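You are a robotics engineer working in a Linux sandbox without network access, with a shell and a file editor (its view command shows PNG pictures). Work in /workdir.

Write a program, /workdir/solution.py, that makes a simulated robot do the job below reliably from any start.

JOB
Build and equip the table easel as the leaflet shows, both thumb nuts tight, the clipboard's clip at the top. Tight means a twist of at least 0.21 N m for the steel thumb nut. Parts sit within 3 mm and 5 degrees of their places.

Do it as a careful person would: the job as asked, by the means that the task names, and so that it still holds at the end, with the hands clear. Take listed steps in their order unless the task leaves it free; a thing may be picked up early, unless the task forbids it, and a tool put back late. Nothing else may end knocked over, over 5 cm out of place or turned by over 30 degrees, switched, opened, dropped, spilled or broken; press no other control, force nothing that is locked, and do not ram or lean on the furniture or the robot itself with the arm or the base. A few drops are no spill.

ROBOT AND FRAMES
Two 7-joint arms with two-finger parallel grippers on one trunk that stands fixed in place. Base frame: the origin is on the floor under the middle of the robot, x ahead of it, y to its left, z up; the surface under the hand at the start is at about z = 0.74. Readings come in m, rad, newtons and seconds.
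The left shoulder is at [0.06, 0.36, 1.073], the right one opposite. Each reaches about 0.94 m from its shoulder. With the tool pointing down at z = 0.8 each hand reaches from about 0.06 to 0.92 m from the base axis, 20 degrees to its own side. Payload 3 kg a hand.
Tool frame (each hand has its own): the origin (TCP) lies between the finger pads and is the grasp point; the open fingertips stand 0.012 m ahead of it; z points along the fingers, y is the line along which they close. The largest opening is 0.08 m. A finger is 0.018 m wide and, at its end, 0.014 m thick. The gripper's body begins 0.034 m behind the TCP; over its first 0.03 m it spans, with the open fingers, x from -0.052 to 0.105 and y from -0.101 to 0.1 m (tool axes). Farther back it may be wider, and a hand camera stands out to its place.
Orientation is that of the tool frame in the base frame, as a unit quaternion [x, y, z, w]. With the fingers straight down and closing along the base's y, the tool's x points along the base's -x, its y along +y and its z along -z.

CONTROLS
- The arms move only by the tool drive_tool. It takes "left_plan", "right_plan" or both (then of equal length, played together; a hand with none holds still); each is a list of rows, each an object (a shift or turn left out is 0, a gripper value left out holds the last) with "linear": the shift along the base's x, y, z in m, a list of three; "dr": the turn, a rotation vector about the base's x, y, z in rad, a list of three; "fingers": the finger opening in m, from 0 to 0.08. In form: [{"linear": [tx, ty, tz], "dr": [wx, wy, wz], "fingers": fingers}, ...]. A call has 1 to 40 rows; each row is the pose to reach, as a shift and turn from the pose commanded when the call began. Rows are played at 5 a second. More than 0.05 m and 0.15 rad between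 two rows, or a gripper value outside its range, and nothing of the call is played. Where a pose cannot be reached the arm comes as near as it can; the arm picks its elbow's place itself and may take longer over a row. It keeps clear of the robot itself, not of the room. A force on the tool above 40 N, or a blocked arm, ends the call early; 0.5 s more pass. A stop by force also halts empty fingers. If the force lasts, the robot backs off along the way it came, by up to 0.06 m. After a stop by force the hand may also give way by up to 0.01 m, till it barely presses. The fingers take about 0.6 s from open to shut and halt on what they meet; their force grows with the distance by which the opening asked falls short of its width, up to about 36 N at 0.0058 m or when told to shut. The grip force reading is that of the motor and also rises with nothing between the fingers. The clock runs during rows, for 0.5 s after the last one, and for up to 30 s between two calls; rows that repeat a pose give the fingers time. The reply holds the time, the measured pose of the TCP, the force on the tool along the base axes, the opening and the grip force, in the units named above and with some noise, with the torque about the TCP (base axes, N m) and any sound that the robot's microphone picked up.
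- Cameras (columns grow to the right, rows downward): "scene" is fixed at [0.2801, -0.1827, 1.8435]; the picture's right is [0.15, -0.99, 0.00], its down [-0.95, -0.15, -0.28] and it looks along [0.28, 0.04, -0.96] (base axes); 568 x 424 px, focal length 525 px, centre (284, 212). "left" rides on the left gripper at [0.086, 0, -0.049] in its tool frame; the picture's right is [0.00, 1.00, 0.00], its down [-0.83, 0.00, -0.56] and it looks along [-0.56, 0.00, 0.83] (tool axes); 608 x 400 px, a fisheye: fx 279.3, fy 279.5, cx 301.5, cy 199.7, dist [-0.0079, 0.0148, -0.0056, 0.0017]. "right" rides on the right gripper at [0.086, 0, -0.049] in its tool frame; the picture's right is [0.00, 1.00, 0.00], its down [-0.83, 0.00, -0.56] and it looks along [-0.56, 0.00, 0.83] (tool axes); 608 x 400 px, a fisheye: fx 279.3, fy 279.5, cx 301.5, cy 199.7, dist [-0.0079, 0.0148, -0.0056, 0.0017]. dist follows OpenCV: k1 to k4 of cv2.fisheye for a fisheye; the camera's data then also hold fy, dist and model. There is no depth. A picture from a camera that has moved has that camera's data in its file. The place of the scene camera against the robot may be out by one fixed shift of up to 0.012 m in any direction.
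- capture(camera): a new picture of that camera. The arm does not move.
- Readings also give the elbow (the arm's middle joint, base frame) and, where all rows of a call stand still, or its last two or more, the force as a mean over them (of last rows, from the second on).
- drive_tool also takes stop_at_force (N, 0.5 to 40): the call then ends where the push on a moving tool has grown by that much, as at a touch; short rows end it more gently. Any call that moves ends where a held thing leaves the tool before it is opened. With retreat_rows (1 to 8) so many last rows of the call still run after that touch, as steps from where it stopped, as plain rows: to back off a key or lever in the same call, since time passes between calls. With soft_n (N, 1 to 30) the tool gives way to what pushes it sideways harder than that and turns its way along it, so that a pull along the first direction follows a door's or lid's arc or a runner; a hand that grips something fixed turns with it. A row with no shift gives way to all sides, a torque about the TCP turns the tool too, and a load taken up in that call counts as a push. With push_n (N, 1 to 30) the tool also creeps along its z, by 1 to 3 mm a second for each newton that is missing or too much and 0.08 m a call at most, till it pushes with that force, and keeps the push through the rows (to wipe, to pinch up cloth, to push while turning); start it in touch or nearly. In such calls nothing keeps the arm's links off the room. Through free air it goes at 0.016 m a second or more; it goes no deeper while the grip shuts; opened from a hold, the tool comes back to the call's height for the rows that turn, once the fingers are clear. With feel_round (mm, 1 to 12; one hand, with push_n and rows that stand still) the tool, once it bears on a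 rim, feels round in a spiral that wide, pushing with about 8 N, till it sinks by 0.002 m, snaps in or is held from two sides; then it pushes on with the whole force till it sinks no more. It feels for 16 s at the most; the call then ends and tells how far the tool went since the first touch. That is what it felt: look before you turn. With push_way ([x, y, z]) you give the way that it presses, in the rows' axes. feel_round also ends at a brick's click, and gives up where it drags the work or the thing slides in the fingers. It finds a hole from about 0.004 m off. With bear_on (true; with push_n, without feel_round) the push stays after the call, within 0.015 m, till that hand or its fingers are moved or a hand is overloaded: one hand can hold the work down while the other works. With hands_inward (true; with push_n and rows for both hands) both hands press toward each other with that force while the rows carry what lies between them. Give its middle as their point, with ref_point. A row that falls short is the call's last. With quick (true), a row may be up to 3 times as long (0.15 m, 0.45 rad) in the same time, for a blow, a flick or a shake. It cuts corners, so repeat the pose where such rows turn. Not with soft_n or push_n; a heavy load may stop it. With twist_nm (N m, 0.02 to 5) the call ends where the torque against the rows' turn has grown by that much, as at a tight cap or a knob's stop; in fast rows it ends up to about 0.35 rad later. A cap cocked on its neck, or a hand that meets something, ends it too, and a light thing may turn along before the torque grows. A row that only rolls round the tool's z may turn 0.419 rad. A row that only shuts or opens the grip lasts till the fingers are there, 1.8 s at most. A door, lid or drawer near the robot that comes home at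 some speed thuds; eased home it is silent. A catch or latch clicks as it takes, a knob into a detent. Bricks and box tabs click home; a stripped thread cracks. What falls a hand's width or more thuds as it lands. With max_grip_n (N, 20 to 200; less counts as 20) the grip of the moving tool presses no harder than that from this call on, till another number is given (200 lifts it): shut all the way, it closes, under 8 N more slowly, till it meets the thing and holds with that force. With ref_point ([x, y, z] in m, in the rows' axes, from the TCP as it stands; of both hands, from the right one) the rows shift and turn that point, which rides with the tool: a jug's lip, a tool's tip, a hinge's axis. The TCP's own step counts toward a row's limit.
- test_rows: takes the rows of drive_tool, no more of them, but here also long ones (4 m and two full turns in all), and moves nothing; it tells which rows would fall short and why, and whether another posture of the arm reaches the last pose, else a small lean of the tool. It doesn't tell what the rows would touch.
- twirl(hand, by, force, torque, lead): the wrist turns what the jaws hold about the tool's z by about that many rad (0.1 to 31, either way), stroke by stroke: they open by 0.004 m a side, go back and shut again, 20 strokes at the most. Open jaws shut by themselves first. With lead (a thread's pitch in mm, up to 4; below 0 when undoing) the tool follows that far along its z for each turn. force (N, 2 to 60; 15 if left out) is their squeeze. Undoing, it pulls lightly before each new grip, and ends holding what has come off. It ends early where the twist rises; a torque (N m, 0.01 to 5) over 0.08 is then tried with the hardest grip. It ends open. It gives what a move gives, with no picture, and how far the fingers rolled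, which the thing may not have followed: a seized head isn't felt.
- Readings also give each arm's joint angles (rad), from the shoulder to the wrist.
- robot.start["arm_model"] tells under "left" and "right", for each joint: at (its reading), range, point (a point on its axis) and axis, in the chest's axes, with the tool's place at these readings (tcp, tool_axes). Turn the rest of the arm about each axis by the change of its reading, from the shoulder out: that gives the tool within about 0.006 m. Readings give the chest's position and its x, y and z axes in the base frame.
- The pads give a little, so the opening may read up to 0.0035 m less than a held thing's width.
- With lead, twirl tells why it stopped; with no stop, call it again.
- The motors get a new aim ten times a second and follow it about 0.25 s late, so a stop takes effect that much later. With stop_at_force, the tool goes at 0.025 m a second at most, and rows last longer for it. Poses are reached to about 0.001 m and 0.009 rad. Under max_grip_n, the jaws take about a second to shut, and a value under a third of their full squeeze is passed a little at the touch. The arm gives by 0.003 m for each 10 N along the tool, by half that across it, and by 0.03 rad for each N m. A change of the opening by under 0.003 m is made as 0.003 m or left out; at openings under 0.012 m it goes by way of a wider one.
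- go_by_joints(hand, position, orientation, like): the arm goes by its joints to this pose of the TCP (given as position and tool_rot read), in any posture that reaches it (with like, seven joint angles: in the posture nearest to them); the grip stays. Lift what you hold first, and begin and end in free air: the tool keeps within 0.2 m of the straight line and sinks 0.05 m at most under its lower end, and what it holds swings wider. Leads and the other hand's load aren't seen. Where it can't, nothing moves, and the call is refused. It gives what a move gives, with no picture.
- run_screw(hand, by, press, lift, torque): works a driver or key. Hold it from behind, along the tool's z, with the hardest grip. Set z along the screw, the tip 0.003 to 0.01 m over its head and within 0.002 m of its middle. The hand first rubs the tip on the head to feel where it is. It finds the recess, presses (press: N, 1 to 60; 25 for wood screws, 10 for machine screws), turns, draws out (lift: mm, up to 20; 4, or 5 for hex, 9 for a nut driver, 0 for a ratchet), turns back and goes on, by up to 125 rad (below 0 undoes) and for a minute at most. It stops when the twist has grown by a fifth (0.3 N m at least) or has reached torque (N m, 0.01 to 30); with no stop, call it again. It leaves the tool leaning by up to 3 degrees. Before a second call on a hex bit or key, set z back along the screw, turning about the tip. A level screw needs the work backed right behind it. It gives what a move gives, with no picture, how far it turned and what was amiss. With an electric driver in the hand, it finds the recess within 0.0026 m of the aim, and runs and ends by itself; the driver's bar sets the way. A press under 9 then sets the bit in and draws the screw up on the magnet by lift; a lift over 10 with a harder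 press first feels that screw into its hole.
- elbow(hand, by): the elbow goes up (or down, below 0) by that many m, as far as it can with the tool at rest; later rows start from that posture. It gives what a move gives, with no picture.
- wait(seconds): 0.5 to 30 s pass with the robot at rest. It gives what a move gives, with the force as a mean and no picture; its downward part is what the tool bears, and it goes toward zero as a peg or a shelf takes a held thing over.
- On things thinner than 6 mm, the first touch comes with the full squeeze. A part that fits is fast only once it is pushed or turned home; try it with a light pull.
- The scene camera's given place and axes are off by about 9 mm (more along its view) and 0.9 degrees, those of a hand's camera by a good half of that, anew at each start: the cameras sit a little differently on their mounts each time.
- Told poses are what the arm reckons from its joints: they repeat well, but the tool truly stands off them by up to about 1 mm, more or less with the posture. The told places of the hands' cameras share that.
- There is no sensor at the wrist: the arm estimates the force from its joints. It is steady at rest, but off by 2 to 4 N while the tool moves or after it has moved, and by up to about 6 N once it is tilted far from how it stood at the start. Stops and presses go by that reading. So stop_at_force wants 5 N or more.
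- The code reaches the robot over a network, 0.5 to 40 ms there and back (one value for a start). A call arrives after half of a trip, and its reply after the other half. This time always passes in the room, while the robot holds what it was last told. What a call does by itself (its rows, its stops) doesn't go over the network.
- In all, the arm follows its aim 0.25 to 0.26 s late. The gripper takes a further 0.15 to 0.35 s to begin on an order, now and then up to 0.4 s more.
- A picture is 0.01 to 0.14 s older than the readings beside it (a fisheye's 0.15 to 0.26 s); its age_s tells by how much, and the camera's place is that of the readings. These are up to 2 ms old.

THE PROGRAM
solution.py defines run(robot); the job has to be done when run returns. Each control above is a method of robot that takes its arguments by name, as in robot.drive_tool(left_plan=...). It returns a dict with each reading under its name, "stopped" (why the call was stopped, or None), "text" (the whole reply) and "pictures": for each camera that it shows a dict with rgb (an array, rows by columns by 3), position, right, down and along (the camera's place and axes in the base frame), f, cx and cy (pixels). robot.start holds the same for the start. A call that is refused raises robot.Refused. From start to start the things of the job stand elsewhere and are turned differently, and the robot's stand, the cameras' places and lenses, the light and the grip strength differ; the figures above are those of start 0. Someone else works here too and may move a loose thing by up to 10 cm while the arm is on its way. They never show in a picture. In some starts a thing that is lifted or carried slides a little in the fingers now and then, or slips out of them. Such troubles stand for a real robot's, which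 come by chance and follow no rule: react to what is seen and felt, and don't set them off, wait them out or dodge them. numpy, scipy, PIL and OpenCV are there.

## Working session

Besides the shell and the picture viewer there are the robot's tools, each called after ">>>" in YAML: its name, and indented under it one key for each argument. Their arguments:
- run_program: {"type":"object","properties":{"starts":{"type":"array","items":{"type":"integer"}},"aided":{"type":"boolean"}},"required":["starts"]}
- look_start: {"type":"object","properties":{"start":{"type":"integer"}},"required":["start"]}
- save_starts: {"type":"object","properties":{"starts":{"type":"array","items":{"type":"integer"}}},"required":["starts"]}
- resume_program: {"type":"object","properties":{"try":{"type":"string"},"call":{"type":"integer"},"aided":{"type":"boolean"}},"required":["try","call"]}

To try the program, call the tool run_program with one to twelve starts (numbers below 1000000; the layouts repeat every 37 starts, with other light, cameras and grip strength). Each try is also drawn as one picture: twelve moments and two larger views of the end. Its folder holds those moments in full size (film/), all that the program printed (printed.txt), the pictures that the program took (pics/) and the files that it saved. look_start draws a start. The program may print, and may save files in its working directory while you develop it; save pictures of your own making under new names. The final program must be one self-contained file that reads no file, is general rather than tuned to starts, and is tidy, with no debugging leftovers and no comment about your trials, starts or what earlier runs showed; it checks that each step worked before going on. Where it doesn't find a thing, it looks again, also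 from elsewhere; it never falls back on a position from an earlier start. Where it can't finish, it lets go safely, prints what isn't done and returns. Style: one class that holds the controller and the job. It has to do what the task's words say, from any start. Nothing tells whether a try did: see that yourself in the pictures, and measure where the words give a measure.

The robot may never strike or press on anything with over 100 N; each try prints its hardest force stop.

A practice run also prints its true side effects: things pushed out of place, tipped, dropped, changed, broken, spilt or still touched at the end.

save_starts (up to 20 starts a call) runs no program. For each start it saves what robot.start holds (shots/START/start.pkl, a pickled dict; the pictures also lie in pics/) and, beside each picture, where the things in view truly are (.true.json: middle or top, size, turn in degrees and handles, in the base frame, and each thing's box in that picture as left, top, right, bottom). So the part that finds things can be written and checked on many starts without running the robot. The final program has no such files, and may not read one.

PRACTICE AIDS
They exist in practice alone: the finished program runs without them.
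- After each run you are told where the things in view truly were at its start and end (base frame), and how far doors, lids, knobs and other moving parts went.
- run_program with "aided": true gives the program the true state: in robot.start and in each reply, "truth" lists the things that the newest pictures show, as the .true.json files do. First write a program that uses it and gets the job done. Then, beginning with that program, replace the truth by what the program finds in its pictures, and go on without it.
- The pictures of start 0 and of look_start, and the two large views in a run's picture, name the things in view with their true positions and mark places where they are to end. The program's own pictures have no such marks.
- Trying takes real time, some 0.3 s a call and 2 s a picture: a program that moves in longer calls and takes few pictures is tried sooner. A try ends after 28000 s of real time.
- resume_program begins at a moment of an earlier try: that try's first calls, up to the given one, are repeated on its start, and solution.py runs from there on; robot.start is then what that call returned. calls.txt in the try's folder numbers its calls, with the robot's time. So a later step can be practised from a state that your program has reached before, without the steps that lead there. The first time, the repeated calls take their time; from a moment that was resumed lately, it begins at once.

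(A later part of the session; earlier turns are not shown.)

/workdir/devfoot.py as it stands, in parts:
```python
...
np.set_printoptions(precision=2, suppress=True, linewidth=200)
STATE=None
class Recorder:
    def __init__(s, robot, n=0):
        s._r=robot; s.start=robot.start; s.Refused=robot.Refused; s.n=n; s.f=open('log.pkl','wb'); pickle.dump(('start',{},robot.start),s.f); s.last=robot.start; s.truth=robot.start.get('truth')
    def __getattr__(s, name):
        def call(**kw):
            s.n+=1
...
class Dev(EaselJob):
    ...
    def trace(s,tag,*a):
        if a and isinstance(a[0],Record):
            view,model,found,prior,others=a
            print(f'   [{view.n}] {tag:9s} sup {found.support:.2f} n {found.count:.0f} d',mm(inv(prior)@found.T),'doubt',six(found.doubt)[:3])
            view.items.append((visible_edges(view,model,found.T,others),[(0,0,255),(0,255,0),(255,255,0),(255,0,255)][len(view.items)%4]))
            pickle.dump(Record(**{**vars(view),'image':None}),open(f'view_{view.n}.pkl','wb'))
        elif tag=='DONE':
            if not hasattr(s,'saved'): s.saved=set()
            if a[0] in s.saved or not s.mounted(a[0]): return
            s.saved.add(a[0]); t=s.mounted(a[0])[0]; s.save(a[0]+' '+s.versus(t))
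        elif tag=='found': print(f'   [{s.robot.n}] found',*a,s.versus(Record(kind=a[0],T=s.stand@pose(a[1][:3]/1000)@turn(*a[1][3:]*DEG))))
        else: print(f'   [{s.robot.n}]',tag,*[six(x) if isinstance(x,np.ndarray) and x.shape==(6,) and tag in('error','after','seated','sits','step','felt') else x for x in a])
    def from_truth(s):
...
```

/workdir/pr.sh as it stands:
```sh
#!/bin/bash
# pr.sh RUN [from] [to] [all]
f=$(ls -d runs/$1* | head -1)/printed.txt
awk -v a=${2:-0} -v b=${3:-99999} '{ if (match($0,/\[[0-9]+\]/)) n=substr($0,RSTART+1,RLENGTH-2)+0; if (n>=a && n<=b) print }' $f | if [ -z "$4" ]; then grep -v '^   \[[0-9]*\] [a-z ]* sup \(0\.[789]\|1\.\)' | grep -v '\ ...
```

>>> run_program:
  starts: [0,6,9,14,16,20]
  aided: true

```text
start 0: the program ran to its end; ended at 1444 s after 708 calls; force stops 0; side effects: none; picture: runs/026_start0/film.png
truly, at the start (base frame, m): black clamp bar middle [0.545, 0.15, 0.765], turned -90.0 degrees; lipped easel ledge middle [0.73, 0.15, 0.773], turned -90.0 degrees; easel cheek middle [0.54, -0.485, 0.802], turned -180.0 degrees; easel slat middle [0.605, 0.15, 0.764], turned -90.0 degrees; red stop peg middle [0.577, -0.359, 0.763], turned -8.0 degrees; nylon washer middle [0.638, 0.082, 0.751], turned -162.0 degrees; blue water cup middle [0.541, 0.3, 0.769], turned 157.0 degrees; easel cheek middle [0.47, -0.485, 0.802], turned -180.0 degrees; easel slat middle [0.666, 0.15, 0.764], turned -90.0 degrees; red stop peg middle [0.513, -0.346, 0.763], turned 17.0 degrees; nylon washer middle [0.442, -0.133, 0.751], turned -75.0 degrees; yellow water cup middle [0.438, 0.15, 0.772], turned 104.0 degrees; green low-tack tape middle [0.484, 0.055, 0.758], turned -114.0 degrees; sketch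 clipboard middle [0.67, -0.485, 0.771], turned -90.0 degrees; steel thumb nut middle [0.486, -0.029, 0.757], turned 179.0 degrees; steel thumb nut middle [0.455, -0.197, 0.757], turned -90.0 degrees
truly, at the end (base frame, m): black clamp bar middle [0.728, -0.128, 0.787], turned -90.0 degrees; lipped easel ledge middle [0.536, -0.127, 0.809], turned -90.0 degrees; easel cheek middle [0.637, -0.058, 0.802], turned -90.0 degrees; easel slat middle [0.661, -0.128, 0.845], turned -90.0 degrees; red stop peg middle [0.658, -0.021, 0.855], turned -16.0 degrees; blue water cup middle [0.546, -0.292, 0.776], turned -173.0 degrees; easel cheek middle [0.636, -0.198, 0.801], turned -90.0 degrees; easel slat middle [0.599, -0.128, 0.823], turned -90.0 degrees; red stop peg middle [0.657, -0.235, 0.855], turned 77.0 degrees; yellow water cup middle [0.622, -0.291, 0.776], turned 74.0 degrees; green low-tack tape middle [0.704, -0.292, 0.774], turned -115.0 degrees; sketch clipboard middle [0.592, -0.129, 0.838], turned -90.0 degrees; steel thumb nut middle [0.729, -0.093, 0.806], turned 96.0 degrees; steel thumb nut middle [0.728, -0.163, 0.806], turned -140.0 degrees
0.67 n 331 d [ 0.19  0.08 -0.12 -0.3  -0.25  0.06] doubt [0.12 0.1  0.09]
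   [690] load      sup 0.85 n 44 d [-0.11 -0.1  -0.09  0.12  0.03 -0.07] doubt [0.26 0.1  0.1 ]
   [690] error [ 0.47 -0.4   2.2  -0.11  0.12  0.  ]
   [692] easel     sup 0.67 n 307 d [-0.18 -0.1   0.01  0.05  0.04  0.04] doubt [0.13 0.11 0.1 ]
   [692] load      sup 0.88 n 46 d [ 0.1  -0.05 -0.05  0.01 -0.02 -0.  ] doubt [0.26 0.1  0.1 ]
   [692] error [-0.66  0.16  0.5  -0.08  0.07  0.  ]
   [694] easel     sup 0.67 n 311 d [-0.58 -0.02 -0.15 -0.03  0.08  0.08] doubt [0.13 0.11 0.1 ]
   [694] load      sup 0.91 n 47 d [ 0.11 -0.03 -0.05  0.   -0.02  0.  ] doubt [0.26 0.11 0.1 ]
   [694] error [ 0.33  0.23  0.35  0.42 -0.07  0.  ]
   [695] after [-0.24  0.5   0.76  0.01  0.08 -0.07] [-0.6  0.3  0.2]
   [696] easel     sup 0.82 n 361 d [ 0.97  0.45  1.09  0.46 -0.11 -0.21] doubt [0.14 0.11 0.08]
   [696] load      sup 0.93 n 43 d [-0.06  0.02 -0.02 -0.07  0.08  0.05] doubt [0.26 0.1  0.1 ]
   [696] seated [ 0.24 -0.33  1.18 -0.43 -0.29 -0.  ]
   [699] easel     sup 0.71 n 630 d [ 0.1   0.19 -0.68 -0.29  0.11 -0.02] doubt [0.09 0.09 0.06]
   [699] blue cup  sup 0.84 n 94 d [ 0.11 -0.21 -0.14  0.2   0.1   0.  ] doubt [0.36 0.23 0.15]
   [699] sits [ 0.11 -0.21 -0.14  0.2   0.1  -0.  ]
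== [699] t=1425 cpu=196 blue cup TRUE d=[-0.1  2.2 -0.8] tilt 0 vs 0
   [701] easel     sup 0.74 n 1024 d [-0.27 -1.21 -0.51  0.02 -0.16 -0.04] doubt [0.05 0.07 0.07]
   [703] easel     sup 0.68 n 994 d [ 0.24 -0.15  0.34  0.    0.09 -0.11] doubt [0.05 0.04 0.07]
   [703] clipboard sup 0.78 n 407 d [-0.27 -0.64  0.53 -0.04  0.19  0.02] doubt [0.24 0.1  0.14]
   [703] sits [-0.27 -0.64  0.53 -0.04  0.19  0.02]
   [701] tape      sup 0.86 n 83 d [ 0.18  0.42 -0.25  0.15 -0.03  0.  ] doubt [0.22 0.35 0.49]
   [703] sits [ 0.18  0.42 -0.25  0.15 -0.03  0.  ]
   [701] yellow cup sup 0.96 n 107 d [ 0.    0.36 -0.66 -0.1  -0.26  0.  ] doubt [0.35 0.38 0.56]
   [703] sits [ 0.    0.36 -0.66 -0.1  -0.26 -0.  ]
   [701] peg       sup 0.83 n 75 d [-1.86  0.13  1.4  -0.02  0.14  0.  ] doubt [0.24 0.64 0.33]
   [703] sits [-1.86  0.13  1.4  -0.02  0.14  0.  ]
   [701] blue cup  sup 0.78 n 175 d [ 0.01 -0.76 -0.74 -0.61  0.45  0.  ] doubt [0.47 0.23 0.45]
   [703] sits [ 0.01 -0.76 -0.74 -0.61  0.45  0.  ]
   [703] peg       sup 0.84 n 28 d [-0.84 -0.08  0.95 -0.01 -0.59  0.  ] doubt [0.75 0.51 0.52]
   [703] sits [ 0.34 -0.51 -1.15 -0.01 -0.59 -0.  ]
   [703] recover
   [705] recover
The easel is built and equipped.

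start 6: the program ran to its end; ended at 1473 s after 729 calls; force stops 0; side effects: none; picture: runs/026_start6/film.png
truly, at the start (base frame, m): black clamp bar middle [0.695, 0.3, 0.765], turned -90.0 degrees; lipped easel ledge middle [0.88, 0.3, 0.773], turned -90.0 degrees; easel cheek middle [0.69, -0.335, 0.802], turned -180.0 degrees; easel slat middle [0.755, 0.3, 0.764], turned -90.0 degrees; red stop peg middle [0.755, -0.201, 0.763], turned -38.0 degrees; nylon washer middle [0.664, 0.177, 0.751], turned 69.0 degrees; blue water cup middle [0.595, 0.402, 0.772], turned 132.0 degrees; easel cheek middle [0.62, -0.335, 0.802], turned -180.0 degrees; easel slat middle [0.816, 0.3, 0.764], turned -90.0 degrees; red stop peg middle [0.634, -0.198, 0.763], turned 25.0 degrees; nylon washer middle [0.729, 0.207, 0.751], turned -113.0 degrees; yellow water cup middle [0.634, 0.287, 0.772], turned 116.0 degrees; green low-tack tape middle [0.583, 0.203, 0.758], turned 46.0 degrees; sketch clipboard middle [0.82, -0.335, 0.771], turned -90.0 degrees; steel thumb nut middle [0.583, 0.019, 0.757], turned -137.0 degrees; steel thumb nut middle [0.605, -0.047, 0.757], turned -90.0 degrees
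truly, at the end (base frame, m): black clamp bar middle [0.912, 0.013, 0.787], turned -90.0 degrees; lipped easel ledge middle [0.651, 0.007, 0.756], turned -89.0 degrees; easel cheek middle [0.82, 0.083, 0.802], turned -91.0 degrees; easel slat middle [0.783, 0.013, 0.823], turned -90.0 degrees; red stop peg middle [0.841, 0.121, 0.855], turned -59.0 degrees; blue water cup middle [0.595, 0.402, 0.772], turned 132.0 degrees; easel cheek middle [0.819, -0.056, 0.801], turned -90.0 degrees; easel slat middle [0.845, 0.013, 0.845], turned -90.0 degrees; red stop peg middle [0.84, -0.093, 0.855], turned 27.0 degrees; yellow water cup middle [0.606, -0.038, 0.772], turned 167.0 degrees; green low-tack tape middle [0.889, -0.151, 0.774], turned 16.0 degrees; sketch clipboard middle [0.817, 0.012, 0.853], turned -87.0 degrees; steel thumb nut middle [0.913, -0.022, 0.806], turned 160.0 degrees; steel thumb nut middle [0.913, 0.048, 0.806], turned -129.0 degrees
83] yellow cup sup 0.96 n 115 d [-0.11 -0.32  0.3   0.08 -0.01 -0.  ] doubt [0.18 0.26 0.32]
   [686] yellow cup sup 0.93 n 112 d [-0.8  -0.36  0.68  0.1   0.13 -0.  ] doubt [0.1  0.35 0.27]
   [691] load      sup 0.82 n 80 d [-0.01  0.13 -0.08 -0.05  0.14  0.01] doubt [0.19 0.04 0.1 ]
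   [693] easel     sup 0.26 n 120 d [ 43.89  -4.98  -0.19   0.52  -0.06 -10.55] doubt [0.16 0.15 0.14]
trouble: the easel isn't seen where it was
   [693] recover
   [695] load      sup 0.76 n 74 d [ 0.55 -0.   -0.42  0.33  3.21 -0.05] doubt [0.38 0.06 0.17]
trouble: a place is out of the cameras' reach
   [696] recover
   [698] load      sup 0.87 n 86 d [ 0.04  0.   -0.01 -0.03  0.02  0.01] doubt [0.19 0.05 0.1 ]
trouble: a place is out of the cameras' reach
   [699] recover
   [701] load      sup 0.83 n 82 d [ 0.02  0.03  0.01  0.01 -0.01 -0.  ] doubt [0.19 0.05 0.1 ]
trouble: a place is out of the cameras' reach
   [702] recover
   [704] load      sup 0.77 n 76 d [-0.07 -0.02  0.   -0.    0.02 -0.  ] doubt [0.19 0.05 0.1 ]
trouble: a place is out of the cameras' reach
   [705] recover
   [707] load      sup 0.83 n 81 d [ 0.02 -0.02  0.   -0.02 -0.02  0.01] doubt [0.19 0.05 0.1 ]
trouble: a place is out of the cameras' reach
   [708] recover
   [710] load      sup 0.83 n 81 d [ 0.05  0.02  0.03  0.01  0.04 -0.  ] doubt [0.19 0.05 0.1 ]
   [711] drive_tool stopped: REACH
trouble: a place is out of the cameras' reach
   [711] recover
   [713] load      sup 0.83 n 82 d [-0.09 -0.    0.01 -0.01 -0.02  0.  ] doubt [0.19 0.05 0.1 ]
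   [714] drive_tool stopped: REACH
trouble: a place is out of the cameras' reach
giving up: a step failed too often
   [714] recover
   [716] load      sup 0.84 n 82 d [ 0.03 -0.02  0.01 -0.05  0.06  0.01] doubt [0.19 0.05 0.1 ]
   [717] drive_tool stopped: REACH
trouble: a place is out of the cameras' reach
   [718] recover
   [720] load      sup 0.81 n 80 d [-0.03  0.01  0.02  0.01 -0.05 -0.  ] doubt [0.19 0.05 0.1 ]
   [721] drive_tool stopped: REACH
trouble: a place is out of the cameras' reach
   [721] shelve yellow cup right [-169.08  -62.08  -16.      0.      0.     -0.  ] [  0.01  -0.24  36.61  -8.95  -8.89 -89.68] [[ 1.   -0.    0.    0.61]
 [ 0.    1.    0.   -0.04]
 [ 0.    0.    1.    0.75]
 [ 0.    0.    0.    1.  ]]
   [723] load      sup 0.78 n 76 d [ 0.02 -0.01 -0.02  0.02  0.05 -0.01] doubt [0.19 0.05 0.1 ]
   [728] yellow cup sup 0.93 n 111 d [ 0.48 -0.18  1.14  0.12 -0.08  0.  ] doubt [0.1  0.37 0.25]
not done: yellow cup, blue cup

start 9: the program ran to its end; ended at 2158 s after 998 calls; force stops 0; side effects: none; picture: runs/026_start9/film.png
truly, at the start (base frame, m): black clamp bar middle [0.595, 0.2, 0.765], turned -90.0 degrees; lipped easel ledge middle [0.78, 0.2, 0.773], turned -90.0 degrees; easel cheek middle [0.59, -0.435, 0.802], turned 180.0 degrees; easel slat middle [0.655, 0.2, 0.764], turned -90.0 degrees; red stop peg middle [0.5, -0.22, 0.768], turned -90.0 degrees; nylon washer middle [0.515, 0.029, 0.751], turned 0.0 degrees; blue water cup middle [0.525, 0.319, 0.772], turned 5.0 degrees; easel cheek middle [0.52, -0.435, 0.802], turned 180.0 degrees; easel slat middle [0.716, 0.2, 0.764], turned -90.0 degrees; red stop peg middle [0.704, -0.315, 0.763], turned -163.0 degrees; nylon washer middle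 [0.494, -0.041, 0.751], turned -36.0 degrees; yellow water cup middle [0.515, 0.202, 0.772], turned -90.0 degrees; green low-tack tape middle [0.509, 0.096, 0.758], turned 43.0 degrees; sketch clipboard middle [0.72, -0.435, 0.771], turned -90.0 degrees; steel thumb nut middle [0.505, -0.085, 0.757], turned -90.0 degrees; steel thumb nut middle [0.449, -0.155, 0.753], turned -51.0 degrees
truly, at the end (base frame, m): black clamp bar middle [0.777, -0.078, 0.787], turned -90.0 degrees; lipped easel ledge middle [0.585, -0.079, 0.809], turned -90.0 degrees; easel cheek middle [0.685, -0.009, 0.802], turned -90.0 degrees; easel slat middle [0.71, -0.078, 0.846], turned -91.0 degrees; red stop peg middle [0.705, -0.186, 0.854], turned -104.0 degrees; blue water cup middle [0.597, -0.243, 0.776], turned 50.0 degrees; easel cheek middle [0.685, -0.148, 0.801], turned -90.0 degrees; easel slat middle [0.648, -0.079, 0.823], turned -90.0 degrees; red stop peg middle [0.708, 0.028, 0.855], turned -164.0 degrees; yellow water cup middle [0.674, -0.243, 0.776], turned -165.0 degrees; green low-tack tape middle [0.755, -0.242, 0.774], turned 42.0 degrees; sketch clipboard middle [0.641, -0.08, 0.838], turned -90.0 degrees; steel thumb nut middle [0.778, -0.043, 0.806], turned -168.0 degrees; steel thumb nut middle [0.778, -0.113, 0.806], turned -156.0 degrees
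    sup 0.57 n 305 d [ 0.03 -0.38  0.   -0.07  0.09  0.06] doubt [0.1  0.1  0.07]
   [981] load      sup 0.73 n 76 d [ 0.01 -0.02 -0.01 -0.01 -0.02  0.01] doubt [0.22 0.08 0.1 ]
   [981] error [-0.03  1.21 -0.57  0.27 -0.12  0.  ]
   [983] easel     sup 0.56 n 332 d [ 0.33 -0.12  0.41  0.13 -0.05  0.05] doubt [0.1  0.1  0.06]
   [983] load      sup 0.75 n 78 d [ 0.    0.   -0.01 -0.02  0.01  0.01] doubt [0.22 0.08 0.1 ]
   [983] error [-0.1  -0.19 -0.61 -0.26  0.22  0.  ]
   [984] after [-0.31  0.15  0.49 -0.27  0.33  0.02] [2.1 0.7 2.4]
   [985] easel     sup 0.66 n 311 d [ 0.08  0.22 -0.04  0.09  0.01 -0.29] doubt [0.11 0.1  0.06]
   [985] load      sup 0.78 n 77 d [-0.06  0.08  0.04 -0.15 -0.08  0.08] doubt [0.22 0.09 0.1 ]
   [985] seated [-0.32 -0.64  0.76 -0.19  0.5   0.  ]
   [988] easel     sup 0.53 n 421 d [-0.45 -0.3   0.09 -0.11 -0.04  0.2 ] doubt [0.08 0.09 0.07]
   [988] blue cup  sup 0.84 n 95 d [ 0.59  0.37 -0.55 -0.06 -0.29 -0.  ] doubt [0.21 0.33 0.19]
   [988] sits [ 0.59  0.37 -0.55 -0.06 -0.29 -0.  ]
== [988] t=2136 cpu=399 blue cup TRUE d=[0.3 0.3 0.5] tilt 0 vs 0
   [990] easel     sup 0.63 n 901 d [ 0.3   0.45 -0.55  0.08 -0.25 -0.21] doubt [0.06 0.08 0.07]
   [992] easel     sup 0.62 n 938 d [ 0.66 -0.38  0.81  0.2  -0.11 -0.09] doubt [0.05 0.04 0.07]
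   [990] tape      sup 0.85 n 89 d [-0.05  0.88 -0.52 -0.13 -0.14  0.  ] doubt [0.23 0.35 0.49]
   [992] sits [-0.05  0.88 -0.52 -0.13 -0.14 -0.  ]
   [990] blue cup  sup 0.66 n 147 d [ 0.23  1.12 -0.46  0.95 -0.04 -0.  ] doubt [0.25 0.5  0.46]
   [992] sits [ 0.23  1.12 -0.46  0.95 -0.04  0.  ]
   [990] peg       sup 0.79 n 57 d [-1.48 -0.1   0.64  0.35  0.62  0.  ] doubt [0.34 0.77 0.33]
   [992] sits [-1.48 -0.1   0.64  0.35  0.62 -0.  ]
   [992] peg       sup 0.81 n 28 d [-0.38  0.28  0.46 -0.32 -0.36 -0.  ] doubt [0.75 0.51 0.51]
   [992] sits [-2.59  0.46 -1.37 -0.32 -0.36 -0.  ]
   [994] easel     sup 0.64 n 367 d [-0.88 -0.37 -0.47 -0.11  0.05 -0.01] doubt [0.06 0.09 0.12]
   [994] peg       sup 0.81 n 28 d [ 1.05  0.92  0.54 -0.33  0.29 -0.  ] doubt [0.36 0.73 0.63]
   [994] sits [-1.16  1.11 -1.29 -0.33  0.29  0.  ]
   [990] yellow cup sup 0.88 n 100 d [ 0.55  1.3  -0.27 -0.26 -0.27 -0.  ] doubt [0.47 0.2  0.55]
   [994] sits [ 0.55  1.3  -0.27 -0.26 -0.27 -0.  ]
   [992] clipboard sup 0.74 n 395 d [ 0.79 -0.66  0.8  -0.07  0.24 -0.16] doubt [0.26 0.1  0.14]
   [994] sits [ 0.79 -0.66  0.8  -0.07  0.24 -0.16]
   [994] recover
   [996] recover
The easel is built and equipped.

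start 14: the program ran to its end; ended at 1400 s after 617 calls; force stops 0; side effects: none; picture: runs/026_start14/film.png
truly, at the start (base frame, m): black clamp bar middle [0.745, 0.15, 0.765], turned -90.0 degrees; lipped easel ledge middle [0.93, 0.15, 0.773], turned -90.0 degrees; easel cheek middle [0.74, -0.485, 0.802], turned 180.0 degrees; easel slat middle [0.805, 0.15, 0.764], turned -90.0 degrees; red stop peg middle [0.673, -0.282, 0.763], turned -62.0 degrees; nylon washer middle [0.72, 0.232, 0.751], turned -27.0 degrees; blue water cup middle [0.624, 0.251, 0.772], turned 171.0 degrees; easel cheek middle [0.67, -0.485, 0.802], turned 180.0 degrees; easel slat middle [0.866, 0.15, 0.764], turned -90.0 degrees; red stop peg middle [0.644, -0.391, 0.763], turned -4.0 degrees; nylon washer middle [0.655, -0.075, 0.751], turned -90.0 degrees; yellow water cup middle [0.665, 0.152, 0.772], turned -90.0 degrees; green low-tack tape middle [0.674, 0.07, 0.758], turned 131.0 degrees; sketch clipboard middle [0.87, -0.485, 0.771], turned -90.0 degrees; steel thumb nut middle [0.655, -0.135, 0.757], turned -90.0 degrees; steel thumb nut middle [0.622, -0.215, 0.757], turned -133.0 degrees
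truly, at the end (base frame, m): black clamp bar middle [0.928, -0.127, 0.787], turned -90.0 degrees; lipped easel ledge middle [0.814, 0.15, 0.773], turned -87.0 degrees; easel cheek middle [0.835, -0.057, 0.802], turned -90.0 degrees; easel slat middle [0.798, -0.128, 0.823], turned -90.0 degrees; red stop peg middle [0.673, -0.282, 0.763], turned -62.0 degrees; nylon washer middle [0.928, -0.162, 0.795], turned 0.0 degrees; blue water cup middle [0.624, 0.251, 0.772], turned 171.0 degrees; easel cheek middle [0.835, -0.197, 0.801], turned -90.0 degrees; easel slat middle [0.86, -0.128, 0.845], turned 90.0 degrees; red stop peg middle [0.644, -0.391, 0.763], turned -4.0 degrees; nylon washer middle [0.928, -0.092, 0.795], turned -78.0 degrees; yellow water cup middle [0.665, 0.152, 0.772], turned -90.0 degrees; green low-tack tape middle [0.646, 0.076, 0.758], turned 131.0 degrees; sketch clipboard middle [0.87, -0.485, 0.771], turned -90.0 degrees; steel thumb nut middle [0.928, -0.093, 0.806], turned -132.0 degrees; steel thumb nut middle [0.928, -0.163, 0.806], turned 93.0 degrees
  [590] cheek     sup 0.86 n 55 d [ 0.03  0.04  0.03 -0.   -0.04  0.01] doubt [0.19 0.42 0.2 ]
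   [590] cheek     sup 0.85 n 61 d [ 0.01  0.02  0.11  0.18 -0.02 -0.06] doubt [0.15 0.34 0.19]
   [590] load      sup 0.93 n 86 d [ 0.05 -0.01 -0.06  0.    0.02 -0.01] doubt [0.07 0.05 0.08]
   [590] error [-0.89 -0.2   0.1  -0.1  -0.13 -0.15]
   [592] easel     sup 0.81 n 401 d [ 0.12  0.19 -0.01 -0.01  0.01  0.02] doubt [0.04 0.06 0.06]
   [592] cheek     sup 0.88 n 58 d [-0.1   0.04 -0.06  0.07  0.02 -0.07] doubt [0.17 0.41 0.19]
   [592] cheek     sup 0.84 n 62 d [ 0.03  0.02  0.09  0.1  -0.07 -0.03] doubt [0.14 0.34 0.18]
   [592] load      sup 0.93 n 86 d [ 0.   -0.01 -0.03  0.01 -0.01  0.02] doubt [0.07 0.05 0.08]
   [592] error [ 0.22 -0.09  0.44 -0.12 -0.11 -0.22]
   [593] after [-0.17  0.   -0.38 -0.03  0.07  0.21] [-2.7  1.5  1.3]
   [594] easel     sup 0.79 n 391 d [ 0.03 -0.3  -0.1  -0.02 -0.11  0.02] doubt [0.04 0.06 0.06]
   [594] cheek     sup 0.84 n 58 d [ 0.17 -0.09  0.18  0.13  0.    0.05] doubt [0.17 0.41 0.18]
   [594] cheek     sup 0.83 n 62 d [-0.11  0.06 -0.04 -0.13 -0.06  0.03] doubt [0.14 0.34 0.17]
   [594] load      sup 0.90 n 81 d [ 0.   -0.    0.03  0.02 -0.13 -0.01] doubt [0.07 0.05 0.09]
   [594] seated [-0.26 -0.27 -0.41 -0.18 -0.02  0.35]
   [597] easel     sup 0.79 n 514 d [-0.04  0.   -0.1  -0.05  0.01  0.06] doubt [0.04 0.06 0.07]
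   [597] slat      sup 0.90 n 132 d [-0.21 -0.11 -0.29 -0.12 -0.07  0.31] doubt [0.15 0.12 0.15]
   [597] sits [-0.21 -0.11 -0.29 -0.12 -0.07  0.31]
== [597] t=1302 cpu=146 top slat TRUE d=[ 0.5 -0.2  0.3] tilt 20 vs 20
   [597] drag ledge left [-0.12  0.    0.  ] [-13.   105.    26.    21.17 -21.17 -88.18]
   [600] ledge     sup 0.91 n 159 d [ 0.45 -1.01  1.14 -0.28  0.06  0.04] doubt [0.22 0.42 0.33]
   [607] ledge     sup 0.31 n 59 d [ 0.06 -0.29  0.29 -0.39  1.33  1.48] doubt [0.27 0.63 0.47]
trouble: the ledge isn't where it was
   [607] recover
trouble: the left hand has no free way
   [608] recover
trouble: the left hand has no free way
   [609] recover
trouble: the left hand has no free way
   [610] recover
trouble: the left hand has no free way
   [611] recover
trouble: the left hand has no free way
   [612] recover
trouble: the left hand has no free way
   [613] recover
trouble: the left hand has no free way
giving up: a step failed too often
   [614] recover
trouble: the left hand has no free way
   [615] recover
not done: ledge, left peg, right peg, clipboard, tape, yellow cup, blue cup

start 16: the program ran to its end; ended at 1974 s after 975 calls; force stops 1, the hardest at 40 N; side effects: none; picture: runs/026_start16/film.png
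truly, at the start (base frame, m): black clamp bar middle [0.645, 0.2, 0.765], turned -90.0 degrees; lipped easel ledge middle [0.83, 0.2, 0.773], turned -90.0 degrees; easel cheek middle [0.64, -0.435, 0.802], turned -180.0 degrees; easel slat middle [0.705, 0.2, 0.764], turned -90.0 degrees; red stop peg middle [0.628, -0.299, 0.763], turned 135.0 degrees; nylon washer middle [0.555, 0.03, 0.751], turned -90.0 degrees; blue water cup middle [0.566, 0.349, 0.769], turned -52.0 degrees; easel cheek middle [0.57, -0.435, 0.802], turned -180.0 degrees; easel slat middle [0.766, 0.2, 0.764], turned -90.0 degrees; red stop peg middle [0.584, -0.247, 0.756], turned -91.0 degrees; nylon washer middle [0.555, -0.025, 0.751], turned -90.0 degrees; yellow water cup middle [0.565, 0.202, 0.772], turned -90.0 degrees; green low-tack tape middle [0.572, 0.1, 0.758], turned -43.0 degrees; sketch clipboard middle [0.77, -0.435, 0.771], turned -90.0 degrees; steel thumb nut middle [0.539, -0.085, 0.757], turned 159.0 degrees; steel thumb nut middle [0.504, -0.132, 0.751], turned -18.0 degrees
truly, at the end (base frame, m): black clamp bar middle [0.843, -0.076, 0.787], turned -89.0 degrees; lipped easel ledge middle [0.65, -0.077, 0.809], turned -89.0 degrees; easel cheek middle [0.75, -0.007, 0.802], turned -89.0 degrees; easel slat middle [0.714, -0.077, 0.823], turned -89.0 degrees; red stop peg middle [0.737, 0.027, 0.841], turned 159.0 degrees; blue water cup middle [0.566, 0.351, 0.768], turned -53.0 degrees; easel cheek middle [0.752, -0.146, 0.801], turned -89.0 degrees; easel slat middle [0.755, -0.079, 0.842], turned -82.0 degrees; red stop peg middle [0.528, -0.347, 0.756], turned 1.0 degrees; yellow water cup middle [0.565, 0.202, 0.772], turned -90.0 degrees; green low-tack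 tape middle [0.572, 0.1, 0.758], turned -43.0 degrees; sketch clipboard middle [0.77, -0.435, 0.771], turned -90.0 degrees; steel thumb nut middle [0.843, -0.041, 0.806], turned 127.0 degrees; steel thumb nut middle [0.844, -0.111, 0.806], turned -44.0 degrees
6] [ 1.4 -1.1  1.9]
   [945] tip       sup 0.92 n 78 d [ 0.17  0.08  0.11 -0.15 -0.03 -0.07] doubt [0.39 0.15 0.12]
   [945] step [ 0.53 -0.21  4.89 -0.07 -0.67 -0.4 ] [ 4.2 -1.6 -0.9]
   [947] tip       sup 0.81 n 69 d [ 0.21 -0.08  0.22 -0.5   0.06 -0.07] doubt [0.39 0.15 0.12]
   [947] step [ 0.03 -0.38  5.27 -0.14  0.14  0.17] [ 4.4 -1.9 -1. ]
   [949] easel     sup 0.69 n 524 d [-0.24 -0.37 -0.39 -0.18 -0.08  0.04] doubt [0.05 0.06 0.05]
   [949] slat      sup 0.96 n 81 d [-0.01  0.12  0.23 -0.01 -0.07  0.02] doubt [0.27 0.43 0.17]
   [949] load      sup 0.67 n 8 d [ 4.48 -0.23 -4.16  0.05 15.25 -0.01] doubt [1.57 0.19 0.44]
   [949] seated [ 13.     0.03  -2.25  -0.09 -14.95  -0.01]
   [951] easel     sup 0.58 n 414 d [ 0.5   0.21  0.38  0.06 -0.04 -0.1 ] doubt [0.06 0.08 0.07]
   [951] slat      sup 0.18 n 15 d [-0.82  0.21 -0.47 -0.36  0.02  0.33] doubt [0.35 0.44 0.23]
trouble: the top slat isn't seen in its place
   [951] recover
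   [953] load      sup 0.69 n 18 d [-8.19  0.04  0.83 -0.01 27.88  0.05] doubt [1.36 0.16 0.32]
trouble: there is no place for the peg
   [953] recover
   [955] load      sup 0.92 n 31 d [-8.2  -0.41  8.95 -0.06 26.41 -0.25] doubt [1.54 0.14 0.22]
trouble: there is no place for the peg
   [955] recover
   [957] load      sup 0.66 n 23 d [ 0.32 -0.57 -0.18 -0.14 -0.42 -0.01] doubt [1.02 0.13 0.75]
trouble: there is no place for the peg
   [957] recover
   [959] load      sup 0.79 n 21 d [ 0.12  0.16  0.   -0.07  0.04  0.04] doubt [0.24 0.11 0.11]
trouble: there is no place for the peg
   [959] recover
   [961] load      sup 0.84 n 29 d [ 0.82  0.23 -0.26 -0.23  1.2  -0.13] doubt [1.13 0.14 0.66]
trouble: there is no place for the peg
   [961] recover
   [963] load      sup 0.83 n 27 d [ 0.24  0.25  0.01 -0.11  0.05  0.08] doubt [0.23 0.09 0.11]
trouble: there is no place for the peg
giving up: a step failed too often
   [963] recover
   [965] load      sup 0.88 n 28 d [ 0.06  0.14 -0.   -0.08  0.05  0.06] doubt [0.24 0.09 0.11]
   [966] recover
   [968] load      sup 0.76 n 25 d [  9.47  -0.08  -4.16  -0.11 -11.    -0.2 ] doubt [0.76 0.1  0.68]
   [968] shelve peg right [-199.34 -298.33   -9.33  -69.26   69.3    69.26] [  6.88  -0.2   19.83 150.02  -0.31  98.48] [[ 0.   -1.    0.    0.53]
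 [ 0.    0.    1.   -0.38]
 [-1.    0.    0.    0.76]
 [ 0.    0.    0.    1.  ]]
   [970] load      sup 0.73 n 27 d [ 1.4   0.08 -0.68  0.08  2.2   0.2 ] doubt [1.   0.12 0.51]
not done: right peg, clipboard, tape, yellow cup, blue cup

start 20: the program ran to its end; ended at 1098 s after 498 calls; force stops 0; side effects: none; picture: runs/026_start20/film.png
truly, at the start (base frame, m): black clamp bar middle [0.595, 0.15, 0.765], turned -90.0 degrees; lipped easel ledge middle [0.78, 0.15, 0.773], turned -90.0 degrees; easel cheek middle [0.59, -0.485, 0.802], turned 180.0 degrees; easel slat middle [0.655, 0.15, 0.764], turned -90.0 degrees; red stop peg middle [0.519, -0.31, 0.768], turned -52.0 degrees; nylon washer middle [0.741, 0.141, 0.751], turned 12.0 degrees; blue water cup middle [0.542, 0.245, 0.772], turned -9.0 degrees; easel cheek middle [0.52, -0.485, 0.802], turned 180.0 degrees; easel slat middle [0.716, 0.15, 0.764], turned -90.0 degrees; red stop peg middle [0.691, -0.359, 0.763], turned 167.0 degrees; nylon washer middle [0.481, -0.014, 0.751], turned -89.0 degrees; yellow water cup middle [0.529, 0.137, 0.772], turned 179.0 degrees; green low-tack tape middle [0.515, 0.06, 0.758], turned -90.0 degrees; sketch clipboard middle [0.72, -0.485, 0.771], turned -90.0 degrees; steel thumb nut middle [0.505, -0.135, 0.757], turned -90.0 degrees; steel thumb nut middle [0.482, -0.206, 0.757], turned 160.0 degrees
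truly, at the end (base frame, m): black clamp bar middle [0.778, -0.129, 0.787], turned -91.0 degrees; lipped easel ledge middle [0.586, -0.126, 0.809], turned -90.0 degrees; easel cheek middle [0.687, -0.057, 0.802], turned -91.0 degrees; easel slat middle [0.649, -0.127, 0.823], turned -90.0 degrees; red stop peg middle [0.534, -0.31, 0.756], turned -90.0 degrees; nylon washer middle [0.779, -0.163, 0.795], turned 28.0 degrees; blue water cup middle [0.505, 0.23, 0.772], turned -10.0 degrees; easel cheek middle [0.686, -0.197, 0.801], turned -90.0 degrees; easel slat middle [0.711, -0.127, 0.845], turned -90.0 degrees; red stop peg middle [0.708, -0.02, 0.855], turned 165.0 degrees; nylon washer middle [0.779, -0.094, 0.795], turned 24.0 degrees; yellow water cup middle [0.529, 0.137, 0.772], turned 179.0 degrees; green low-tack tape middle [0.515, 0.06, 0.758], turned -90.0 degrees; sketch clipboard middle [0.72, -0.485, 0.771], turned -90.0 degrees; steel thumb nut middle [0.779, -0.093, 0.806], turned -51.0 degrees; steel thumb nut middle [0.779, -0.163, 0.806], turned -155.0 degrees
57  0.19 -0.05  0.  ] [-2.4 -2.5  2.2]
   [468] tip       sup 0.79 n 50 d [-0.13 -0.02 -0.07 -0.6   0.06  0.35] doubt [0.08 0.14 0.14]
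   [468] step [-0.25  0.41  8.42 -0.16 -0.18  0.23] [-3.6 -1.3  2.1]
   [470] tip       sup 0.73 n 46 d [ 0.31 -0.05 -0.06 -0.69  0.08  0.22] doubt [0.08 0.15 0.14]
   [470] step [ 0.84 -0.14  7.17  0.12  0.45 -0.01] [-3.7  0.3  1.9]
   [472] tip       sup 0.82 n 50 d [-0.02 -0.17 -0.08 -0.57  0.05  0.28] doubt [0.08 0.15 0.14]
   [472] step [-0.04 -0.11  5.69 -0.23 -0.27  0.24] [-4.9 -1.3  2. ]
   [474] tip       sup 0.84 n 51 d [-0.04 -0.22 -0.08 -0.3   0.05  0.21] doubt [0.08 0.14 0.14]
   [474] step [-0.42 -0.06  4.62  0.12 -0.04 -0.41] [-3.9 -2.6  2.5]
   [476] easel     sup 0.77 n 352 d [ 0.06  0.25 -0.08  0.07  0.05  0.04] doubt [0.05 0.07 0.08]
   [476] slat      sup 0.71 n 41 d [ 0.11  0.33  0.01 -0.55  0.06  0.25] doubt [0.11 0.25 0.26]
   [476] load      sup 0.75 n 15 d [-0.1  -0.01 -0.02  0.01  0.02  0.  ] doubt [0.24 0.1  0.11]
   [476] seated [ 0.77  0.11  2.14  0.18 -0.18  0.  ]
   [479] easel     sup 0.76 n 394 d [ 0.13  0.33 -0.33  0.1  -0.1  -0.  ] doubt [0.05 0.07 0.1 ]
   [479] peg       sup 0.89 n 41 d [-0.16  0.44  0.98 -0.51  0.08 -0.  ] doubt [0.19 0.58 0.62]
   [479] sits [-0.16  0.44  0.98 -0.51  0.08  0.  ]
== [479] t=1042 cpu=110 left peg TRUE d=[ 0.3  1.1 -2.2] tilt 20 vs 20
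   [481] peg       sup 0.16 n 7 d [0.8  0.69 0.04 0.01 0.   0.  ] doubt [0.5  0.38 0.69]
trouble: the peg isn't where it was
   [481] recover
   [486] closer peg sup 0.88 n 43 d [ 0.  0.  0. -0.  0.  0.] doubt [1.66 0.85 0.48]
   [486] closer peg sup 0.82 n 82 d [ 0.  0.  0. -0.  0. -0.] doubt [0.68 0.35 0.22]
   [488] found peg [-155.05 -183.42   -8.17    0.07   90.19   -0.07] 0.82 82 TRUE d=[ 0.2 -0.1 -0.4] tilt 90 vs 90
== [488] t=1058 cpu=113 found
trouble: the right peg is out of reach wherever the plate stands
   [488] recover
trouble: the right peg is out of reach wherever the plate stands
   [489] recover
trouble: the right peg is out of reach wherever the plate stands
   [490] recover
trouble: the right peg is out of reach wherever the plate stands
   [491] recover
trouble: the right peg is out of reach wherever the plate stands
   [492] recover
trouble: the right peg is out of reach wherever the plate stands
   [493] recover
trouble: the right peg is out of reach wherever the plate stands
giving up: a step failed too often
   [494] recover
   [496] recover
not done: right peg, clipboard, tape, yellow cup, blue cup
```

```bash
cd /workdir; cat v/dall.txt | cut -c1-420; python - <<'E'
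s=open('devfoot.py').read()
s=s.replace("STATE=None\n","STATE=None\n_out=open('trace.txt','w'); _print=print\ndef print(*a,**k):\n    _print(*a,file=_out,flush=True)\n    if str(a[0]).startswith(('not done','The easel','giving')): _print(*a)\n",1)
s=s.replace("        else: print(f'   [{s.robot.n}]',tag,*[","        elif tag=='shelve': print(f'   [{s.robot.n}]',tag,*a[:4])\n        else: print(f'   [{s.robot.n}]',tag,*[")
open('devfoot.py','w').write(s)
s=open('pr.sh').read()
s=s.replace("f=$(ls -d runs/$1* | head -1)/printed.txt","d=$(ls -d runs/$1 runs/$1* 2>/dev/null | head -1); f=$d/trace.txt; [ -f $f ] || f=$d/printed.txt")
open('pr.sh','w').write(s)
E
./pr.sh 026_start6 | grep -v "easel sup 0.[56]\|tip sup\|step \[" | cut -c1-130 | head -90
```

```text
 [30] found washer [-110.88 153.63 -15.16 -0.04 -0.11 -0.02] 0.96 160 TRUE d=[0.5 0.2 0. ] tilt 0 vs 0
 [30] found tape [-191.85 180.58 -15.19 -0.07 -0.01 -0.02] 0.95 206 TRUE d=[ 0.5 1.1 -0. ] tilt 0 vs 0
 [30] found washer [-45.9 183.72 -15.16 -0.02 -0.17 -0.02] 0.94 108 TRUE d=[0.4 0.3 0. ] tilt 0 vs 0
 [30] found peg [ -19.47 -224.2 -15.21 -0. 0.06 -0.02] 0.92 90 TRUE d=[ 1. 0.4 -0.5] tilt 0 vs 0
 [34] found peg [-140.64 -220.91 -15.14 0.07 -0.05 -0.02] 0.9 88 TRUE d=[ 0.8 0.6 -0.5] tilt 0 vs 0
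 [38] found nut [-192.13 -3.6 -14.75 0.16 0.02 -0.02] 0.92 117 TRUE d=[ 0.3 0.9 -0.1] tilt 0 vs 0
 [43] found yellow cup [-141.56 264.28 -15.53 -0.15 0.17 -0.02] 0.92 221 TRUE d=[-0.2 0.9 -0.9] tilt 0 vs 0
 [47] found nut [-170.59 -69.91 -15.58 -0.06 -0.04 -0.02] 0.87 112 TRUE d=[-0.2 0.6 -0.9] tilt 0 vs 0
 [51] found blue cup [-180.58 379.11 -15.76 -0.04 0.23 -0.02] 0.91 218 TRUE d=[-0.2 0.7 -1.1] tilt 0 vs 0
== [51] t=112 cpu=22 found
== [68] t=152 cpu=29 left cheek TRUE d=[ 0.1 -0.1 -0.9] tilt 0 vs 0
 [82] drive_tool stopped: stopped in row 2 (right hand): it sank and bears again, or is held from two sides
 [82] felt [-0.82 0.23 -1.27 0.6 -0.18 0.11] right tool went since the first touch: [-0.0002, -0.0012, -0.0087]
chest position: [0.0, 0.0001, 1.073]
chest axes: [[1.0, 0.0, 0.0], [0.0, 1.0, -0.0001], [0.0, 0.0001, 1.0]]
stopped in row 2 (right hand): it sank and bears again, or is held from two sides
== [86] t=189 cpu=34 right cheek TRUE d=[-0.2 0.9 -1.1] tilt 0 vs 0
 [86] way 21 [-100. 5. 0. 0. 0. 45.]
 [86] shelve washer left [-73.25 9.38 0.55 0.09 -0.1 -0.09] [ 0. 0. 13.2 0. 0. -30. ] [[ 1. 0. -0. 0.7 ]
 [-0. 1. -0. 0.03]
 [ 0. 0. 1. 0.76]
 [ 0. 0. 0. 1. ]]
 [102] shelve washer left [-123.07 199.93 -16. 0. 0. -0. ] [ 0. 0. 14.8 0. 12. 0. ] [[ 1. -0. 0. 0.65]
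 [ 0. 1. 0. 0.22]
 [ 0. 0. 1. 0.75]
 [ 0. 0. 0. 1. ]]
 [116] shelve peg right [-199.33 -92.33 -16. 0. 0. -0. ] [ 0. 0. 24.3 0. 0. 120. ] [[ 1. -0. 0. 0.58]
 [ 0. 1. 0. -0.07]
 [ 0. 0. 1. 0.75]
 [ 0. 0. 0. 1. ]]
 [131] shelve nut right [-94.61 -23.91 0.46 0.09 -0.1 -0.09] [ 0. 0. 18.8 0. 0. 120. ] [[ 1. 0. -0. 0.68]
 [-0. 1. -0. -0. ]
 [ 0. 0. 1. 0.76]
 [ 0. 0. 0. 1. ]]
 [145] shelve nut right [-94.52 36.09 0.56 0.09 -0.1 -0.09] [ 0. 0. 18.8 0. 0. 45. ] [[ 1. 0. -0. 0.68]
 [-0. 1. -0. 0.06]
 [ 0. 0. 1. 0.76]
 [ 0. 0. 0. 1. ]]
 [159] handle left [ 10. 70. 55.68 -15.69 0. 179.32] 0.091
 [167] plate [-0.59 0.96 0.1 -0.04 -0.02 -0.13] 0.0118 [ 1.1 -0.2 1.2] [ 0.01 0.12 -0.09]
 [169] plate [-25.36 -9.53 -0.02 0.17 -0.1 5.99] 0.0118 [4.6 0.8 2. ] [ 0.1 0.25 -0.54]
 [171] plate [-53.34 -12.1 0.02 -0.01 -0.13 18.19] 0.012 [2.8 1. 3.4] [ 0.22 -0.03 -0.55]
 [173] plate [-74.93 -19.82 0.13 0.02 -0.13 31.64] 0.0125 [ 3.9 -0.3 -0.6] [-0.06 -0.1 -0.41]
 [175] plate [-96.76 6.57 -0.35 -0.28 -0.5 47.5 ] 0.0118 [ 5. -2.4 1.6] [ 0.08 -0.14 -0.36]
 [177] plate [-97.33 6.86 0.04 -0.62 -0.55 47.45] 0.0118 [ 7.3 -2.9 2.4] [-0.06 -0.01 0.32]
 [179] plate [-98.53 7.77 0.06 0.02 -0.3 46.78] 0.0118 [ 4.8 -2.2 3.3] [-0.29 -0.14 0.69]
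 [181] plate [-98.57 7.64 0.06 -0.15 -0.28 46.66] 0.012 [ 4. -2.2 3.1] [ 0.14 -0.05 0.71]
 [183] plate [-98.83 7.09 -0.02 0.02 -0.05 46.51] 0.0125 [4.7 0.4 3.3] [0.01 0.04 0.86]
 [185] plate [-100.09 4.35 -0.08 0.19 -0.02 45.18] 0.0125 [3. 2.2 2.6] [-0.16 -0.01 0.68]
== [188] t=369 cpu=54 slid
== [204] t=401 cpu=58 clamp bar TRUE d=[ 0.5 0.6 -1.1] tilt 0 vs 0
== [218] t=427 cpu=61 left washer TRUE d=[ 0.3 0.1 -0.1] tilt 0 vs 0
== [232] t=455 cpu=65 right washer TRUE d=[-0.5 0.2 -0.5] tilt 0 vs 0
 [246] stroke left 23 [ 0. 0. 19.5 0. 0. 0. ]
 [316] drive_tool stopped: stopped in row 7 (left hand): the torque grew by the amount asked
 [326] drive_tool stopped: stopped in row 4 (left hand): the torque grew by the amount asked
 [331] drive_tool stopped: stopped in row 4 (left hand): the torque grew by the amount asked
 [336] drive_tool stopped: stopped in row 4 (left hand): the torque grew by the amount asked
== [340] t=726 cpu=72 left nut TRUE d=[-0.7 0.4 -0.5] tilt 0 vs 0
 [354] stroke left 23 [ 0. 0. 19.5 0. 0. 0. ]
 [374] drive_tool stopped: stopped in row 3 (left hand): the torque grew by the amount asked
 [379] drive_tool stopped: stopped in row 3 (left hand): the torque grew by the amount asked
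 [404] drive_tool stopped: stopped in row 4 (left hand): the torque grew by the amount asked
 [434] drive_tool stopped: stopped in row 16 (left hand): the torque grew by the amount asked
 [444] drive_tool stopped: stopped in row 22 (left hand): the torque grew by the amount asked
 [449] drive_tool stopped: stopped in row 2 (left hand): the torque grew by the amount asked
 [454] drive_tool stopped: stopped in row 2 (left hand): the torque grew by the amount asked
 [459] drive_tool stopped: stopped in row 7 (left hand): the torque grew by the amount asked
== [463] t=994 cpu=79 right nut TRUE d=[-0.3 1.5 -1.1] tilt 0 vs 0
 [463] way 21 [0. 0. 0. 0. 0. 0.]
 [463] handle left [ 10. 70. 55.68 -15.69 0. 179.32] 0.095
 [470] plate [-100.62 4.94 -0.26 0.17 0.07 44.65] 0.0118 [ 1.7 -0.2 1.1] [ 0.08 0.48 -0.29]
 [472] plate [-72.97 -16.77 0.06 0.21 0.07 34.17] 0.0118 [0.3 1.3 0.6] [-0.32 0.4 0.16]
 [474] plate [-48.36 -20.68 -0.13 0.17 0.05 20.66] 0.0118 [ 0.7 -1.5 -1. ] [ 0.23 -0.01 0.55]
 [476] plate [-24.23 -14.15 -0.09 0.19 0.03 7.91] 0.012 [ 1.7 -0.1 -0.2] [ 0.11 -0.09 0.71]
 [478] plate [-3.7 0.37 -0.33 0.15 -0.1 -1.63] 0.0118 [-4.4 2.5 1.4] [-0.12 -0.04 0.09]
 [480] plate [-1.87 0.17 -0.36 0.05 0.06 -1.86] 0.0118 [-5.4 1.9 2.5] [ 0.06 -0.3 -0.41]
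 [482] plate [-1.82 0.2 -0.38 0.06 0.07 -1.83] 0.0118 [-0.3 1.9 3.1] [ 0.08 0.1 -0.98]
 [484] plate [-1.96 0.06 -0.26 -0.05 -0.01 -1.95] 0.0123 [-0.8 1. 3.7] [ 0.09 -0.13 -1.06]
 [486] plate [-2.37 0.2 -0.27 0.06 0.04 -1.76] 0.0127 [1.5 2.2 4.5] [-0.24 0.33 -1.06]
 [488] plate [-2.21 0.22 -0.32 0.08 0.01 -1.61] 0.0132 [ 0.3 -0.2 4.6] [ 0.09 0.5 -1.16]
== [492] t=1036 cpu=82 slid
 [492] way 2 [0. 0. 0. 0. 0. 0.]
 [492] handle right [-55. -70. 30.3 -0. -0. 0. ] 0.033
 [500] plate [-1.66 0.34 1.25 -0. -0.12 -1.49] 0.0118 [ 1. -1.5 1.5] [0.11 0.54 0.03]
 [502] plate [ 0.16 0.08 0.96 -0.01 -0.05 -0.85] 0.0118 [-3.2 1. 1.7] [ 0.01 0.25 -0.14]
 [504] plate [ 1.22 -0.99 1.03 0.02 -0.02 -0.53] 0.0118 [-4.9 -0.4 3.8] [-0.02 0.09 -0.14]
 [506] plate [ 1.16 -1.05 1.15 0.04 -0.1 -0.39] 0.0118 [-2.1 -0.5 2.6] [ 0.05 0.16 -0.37]
 [508] plate [ 1.25 -1.14 1.12 0.06 -0.07 -0.48] 0.0118 [ 0.6 -2.3 1.7] [-0.04 -0.56 -0.61]
 [510] plate [ 0.21 -0.72 1.16 0.08 -0.11 -0.14] 0.0118 [-1.1 -3.8 0.4] [-0.02 -0.33 -0.55]
```

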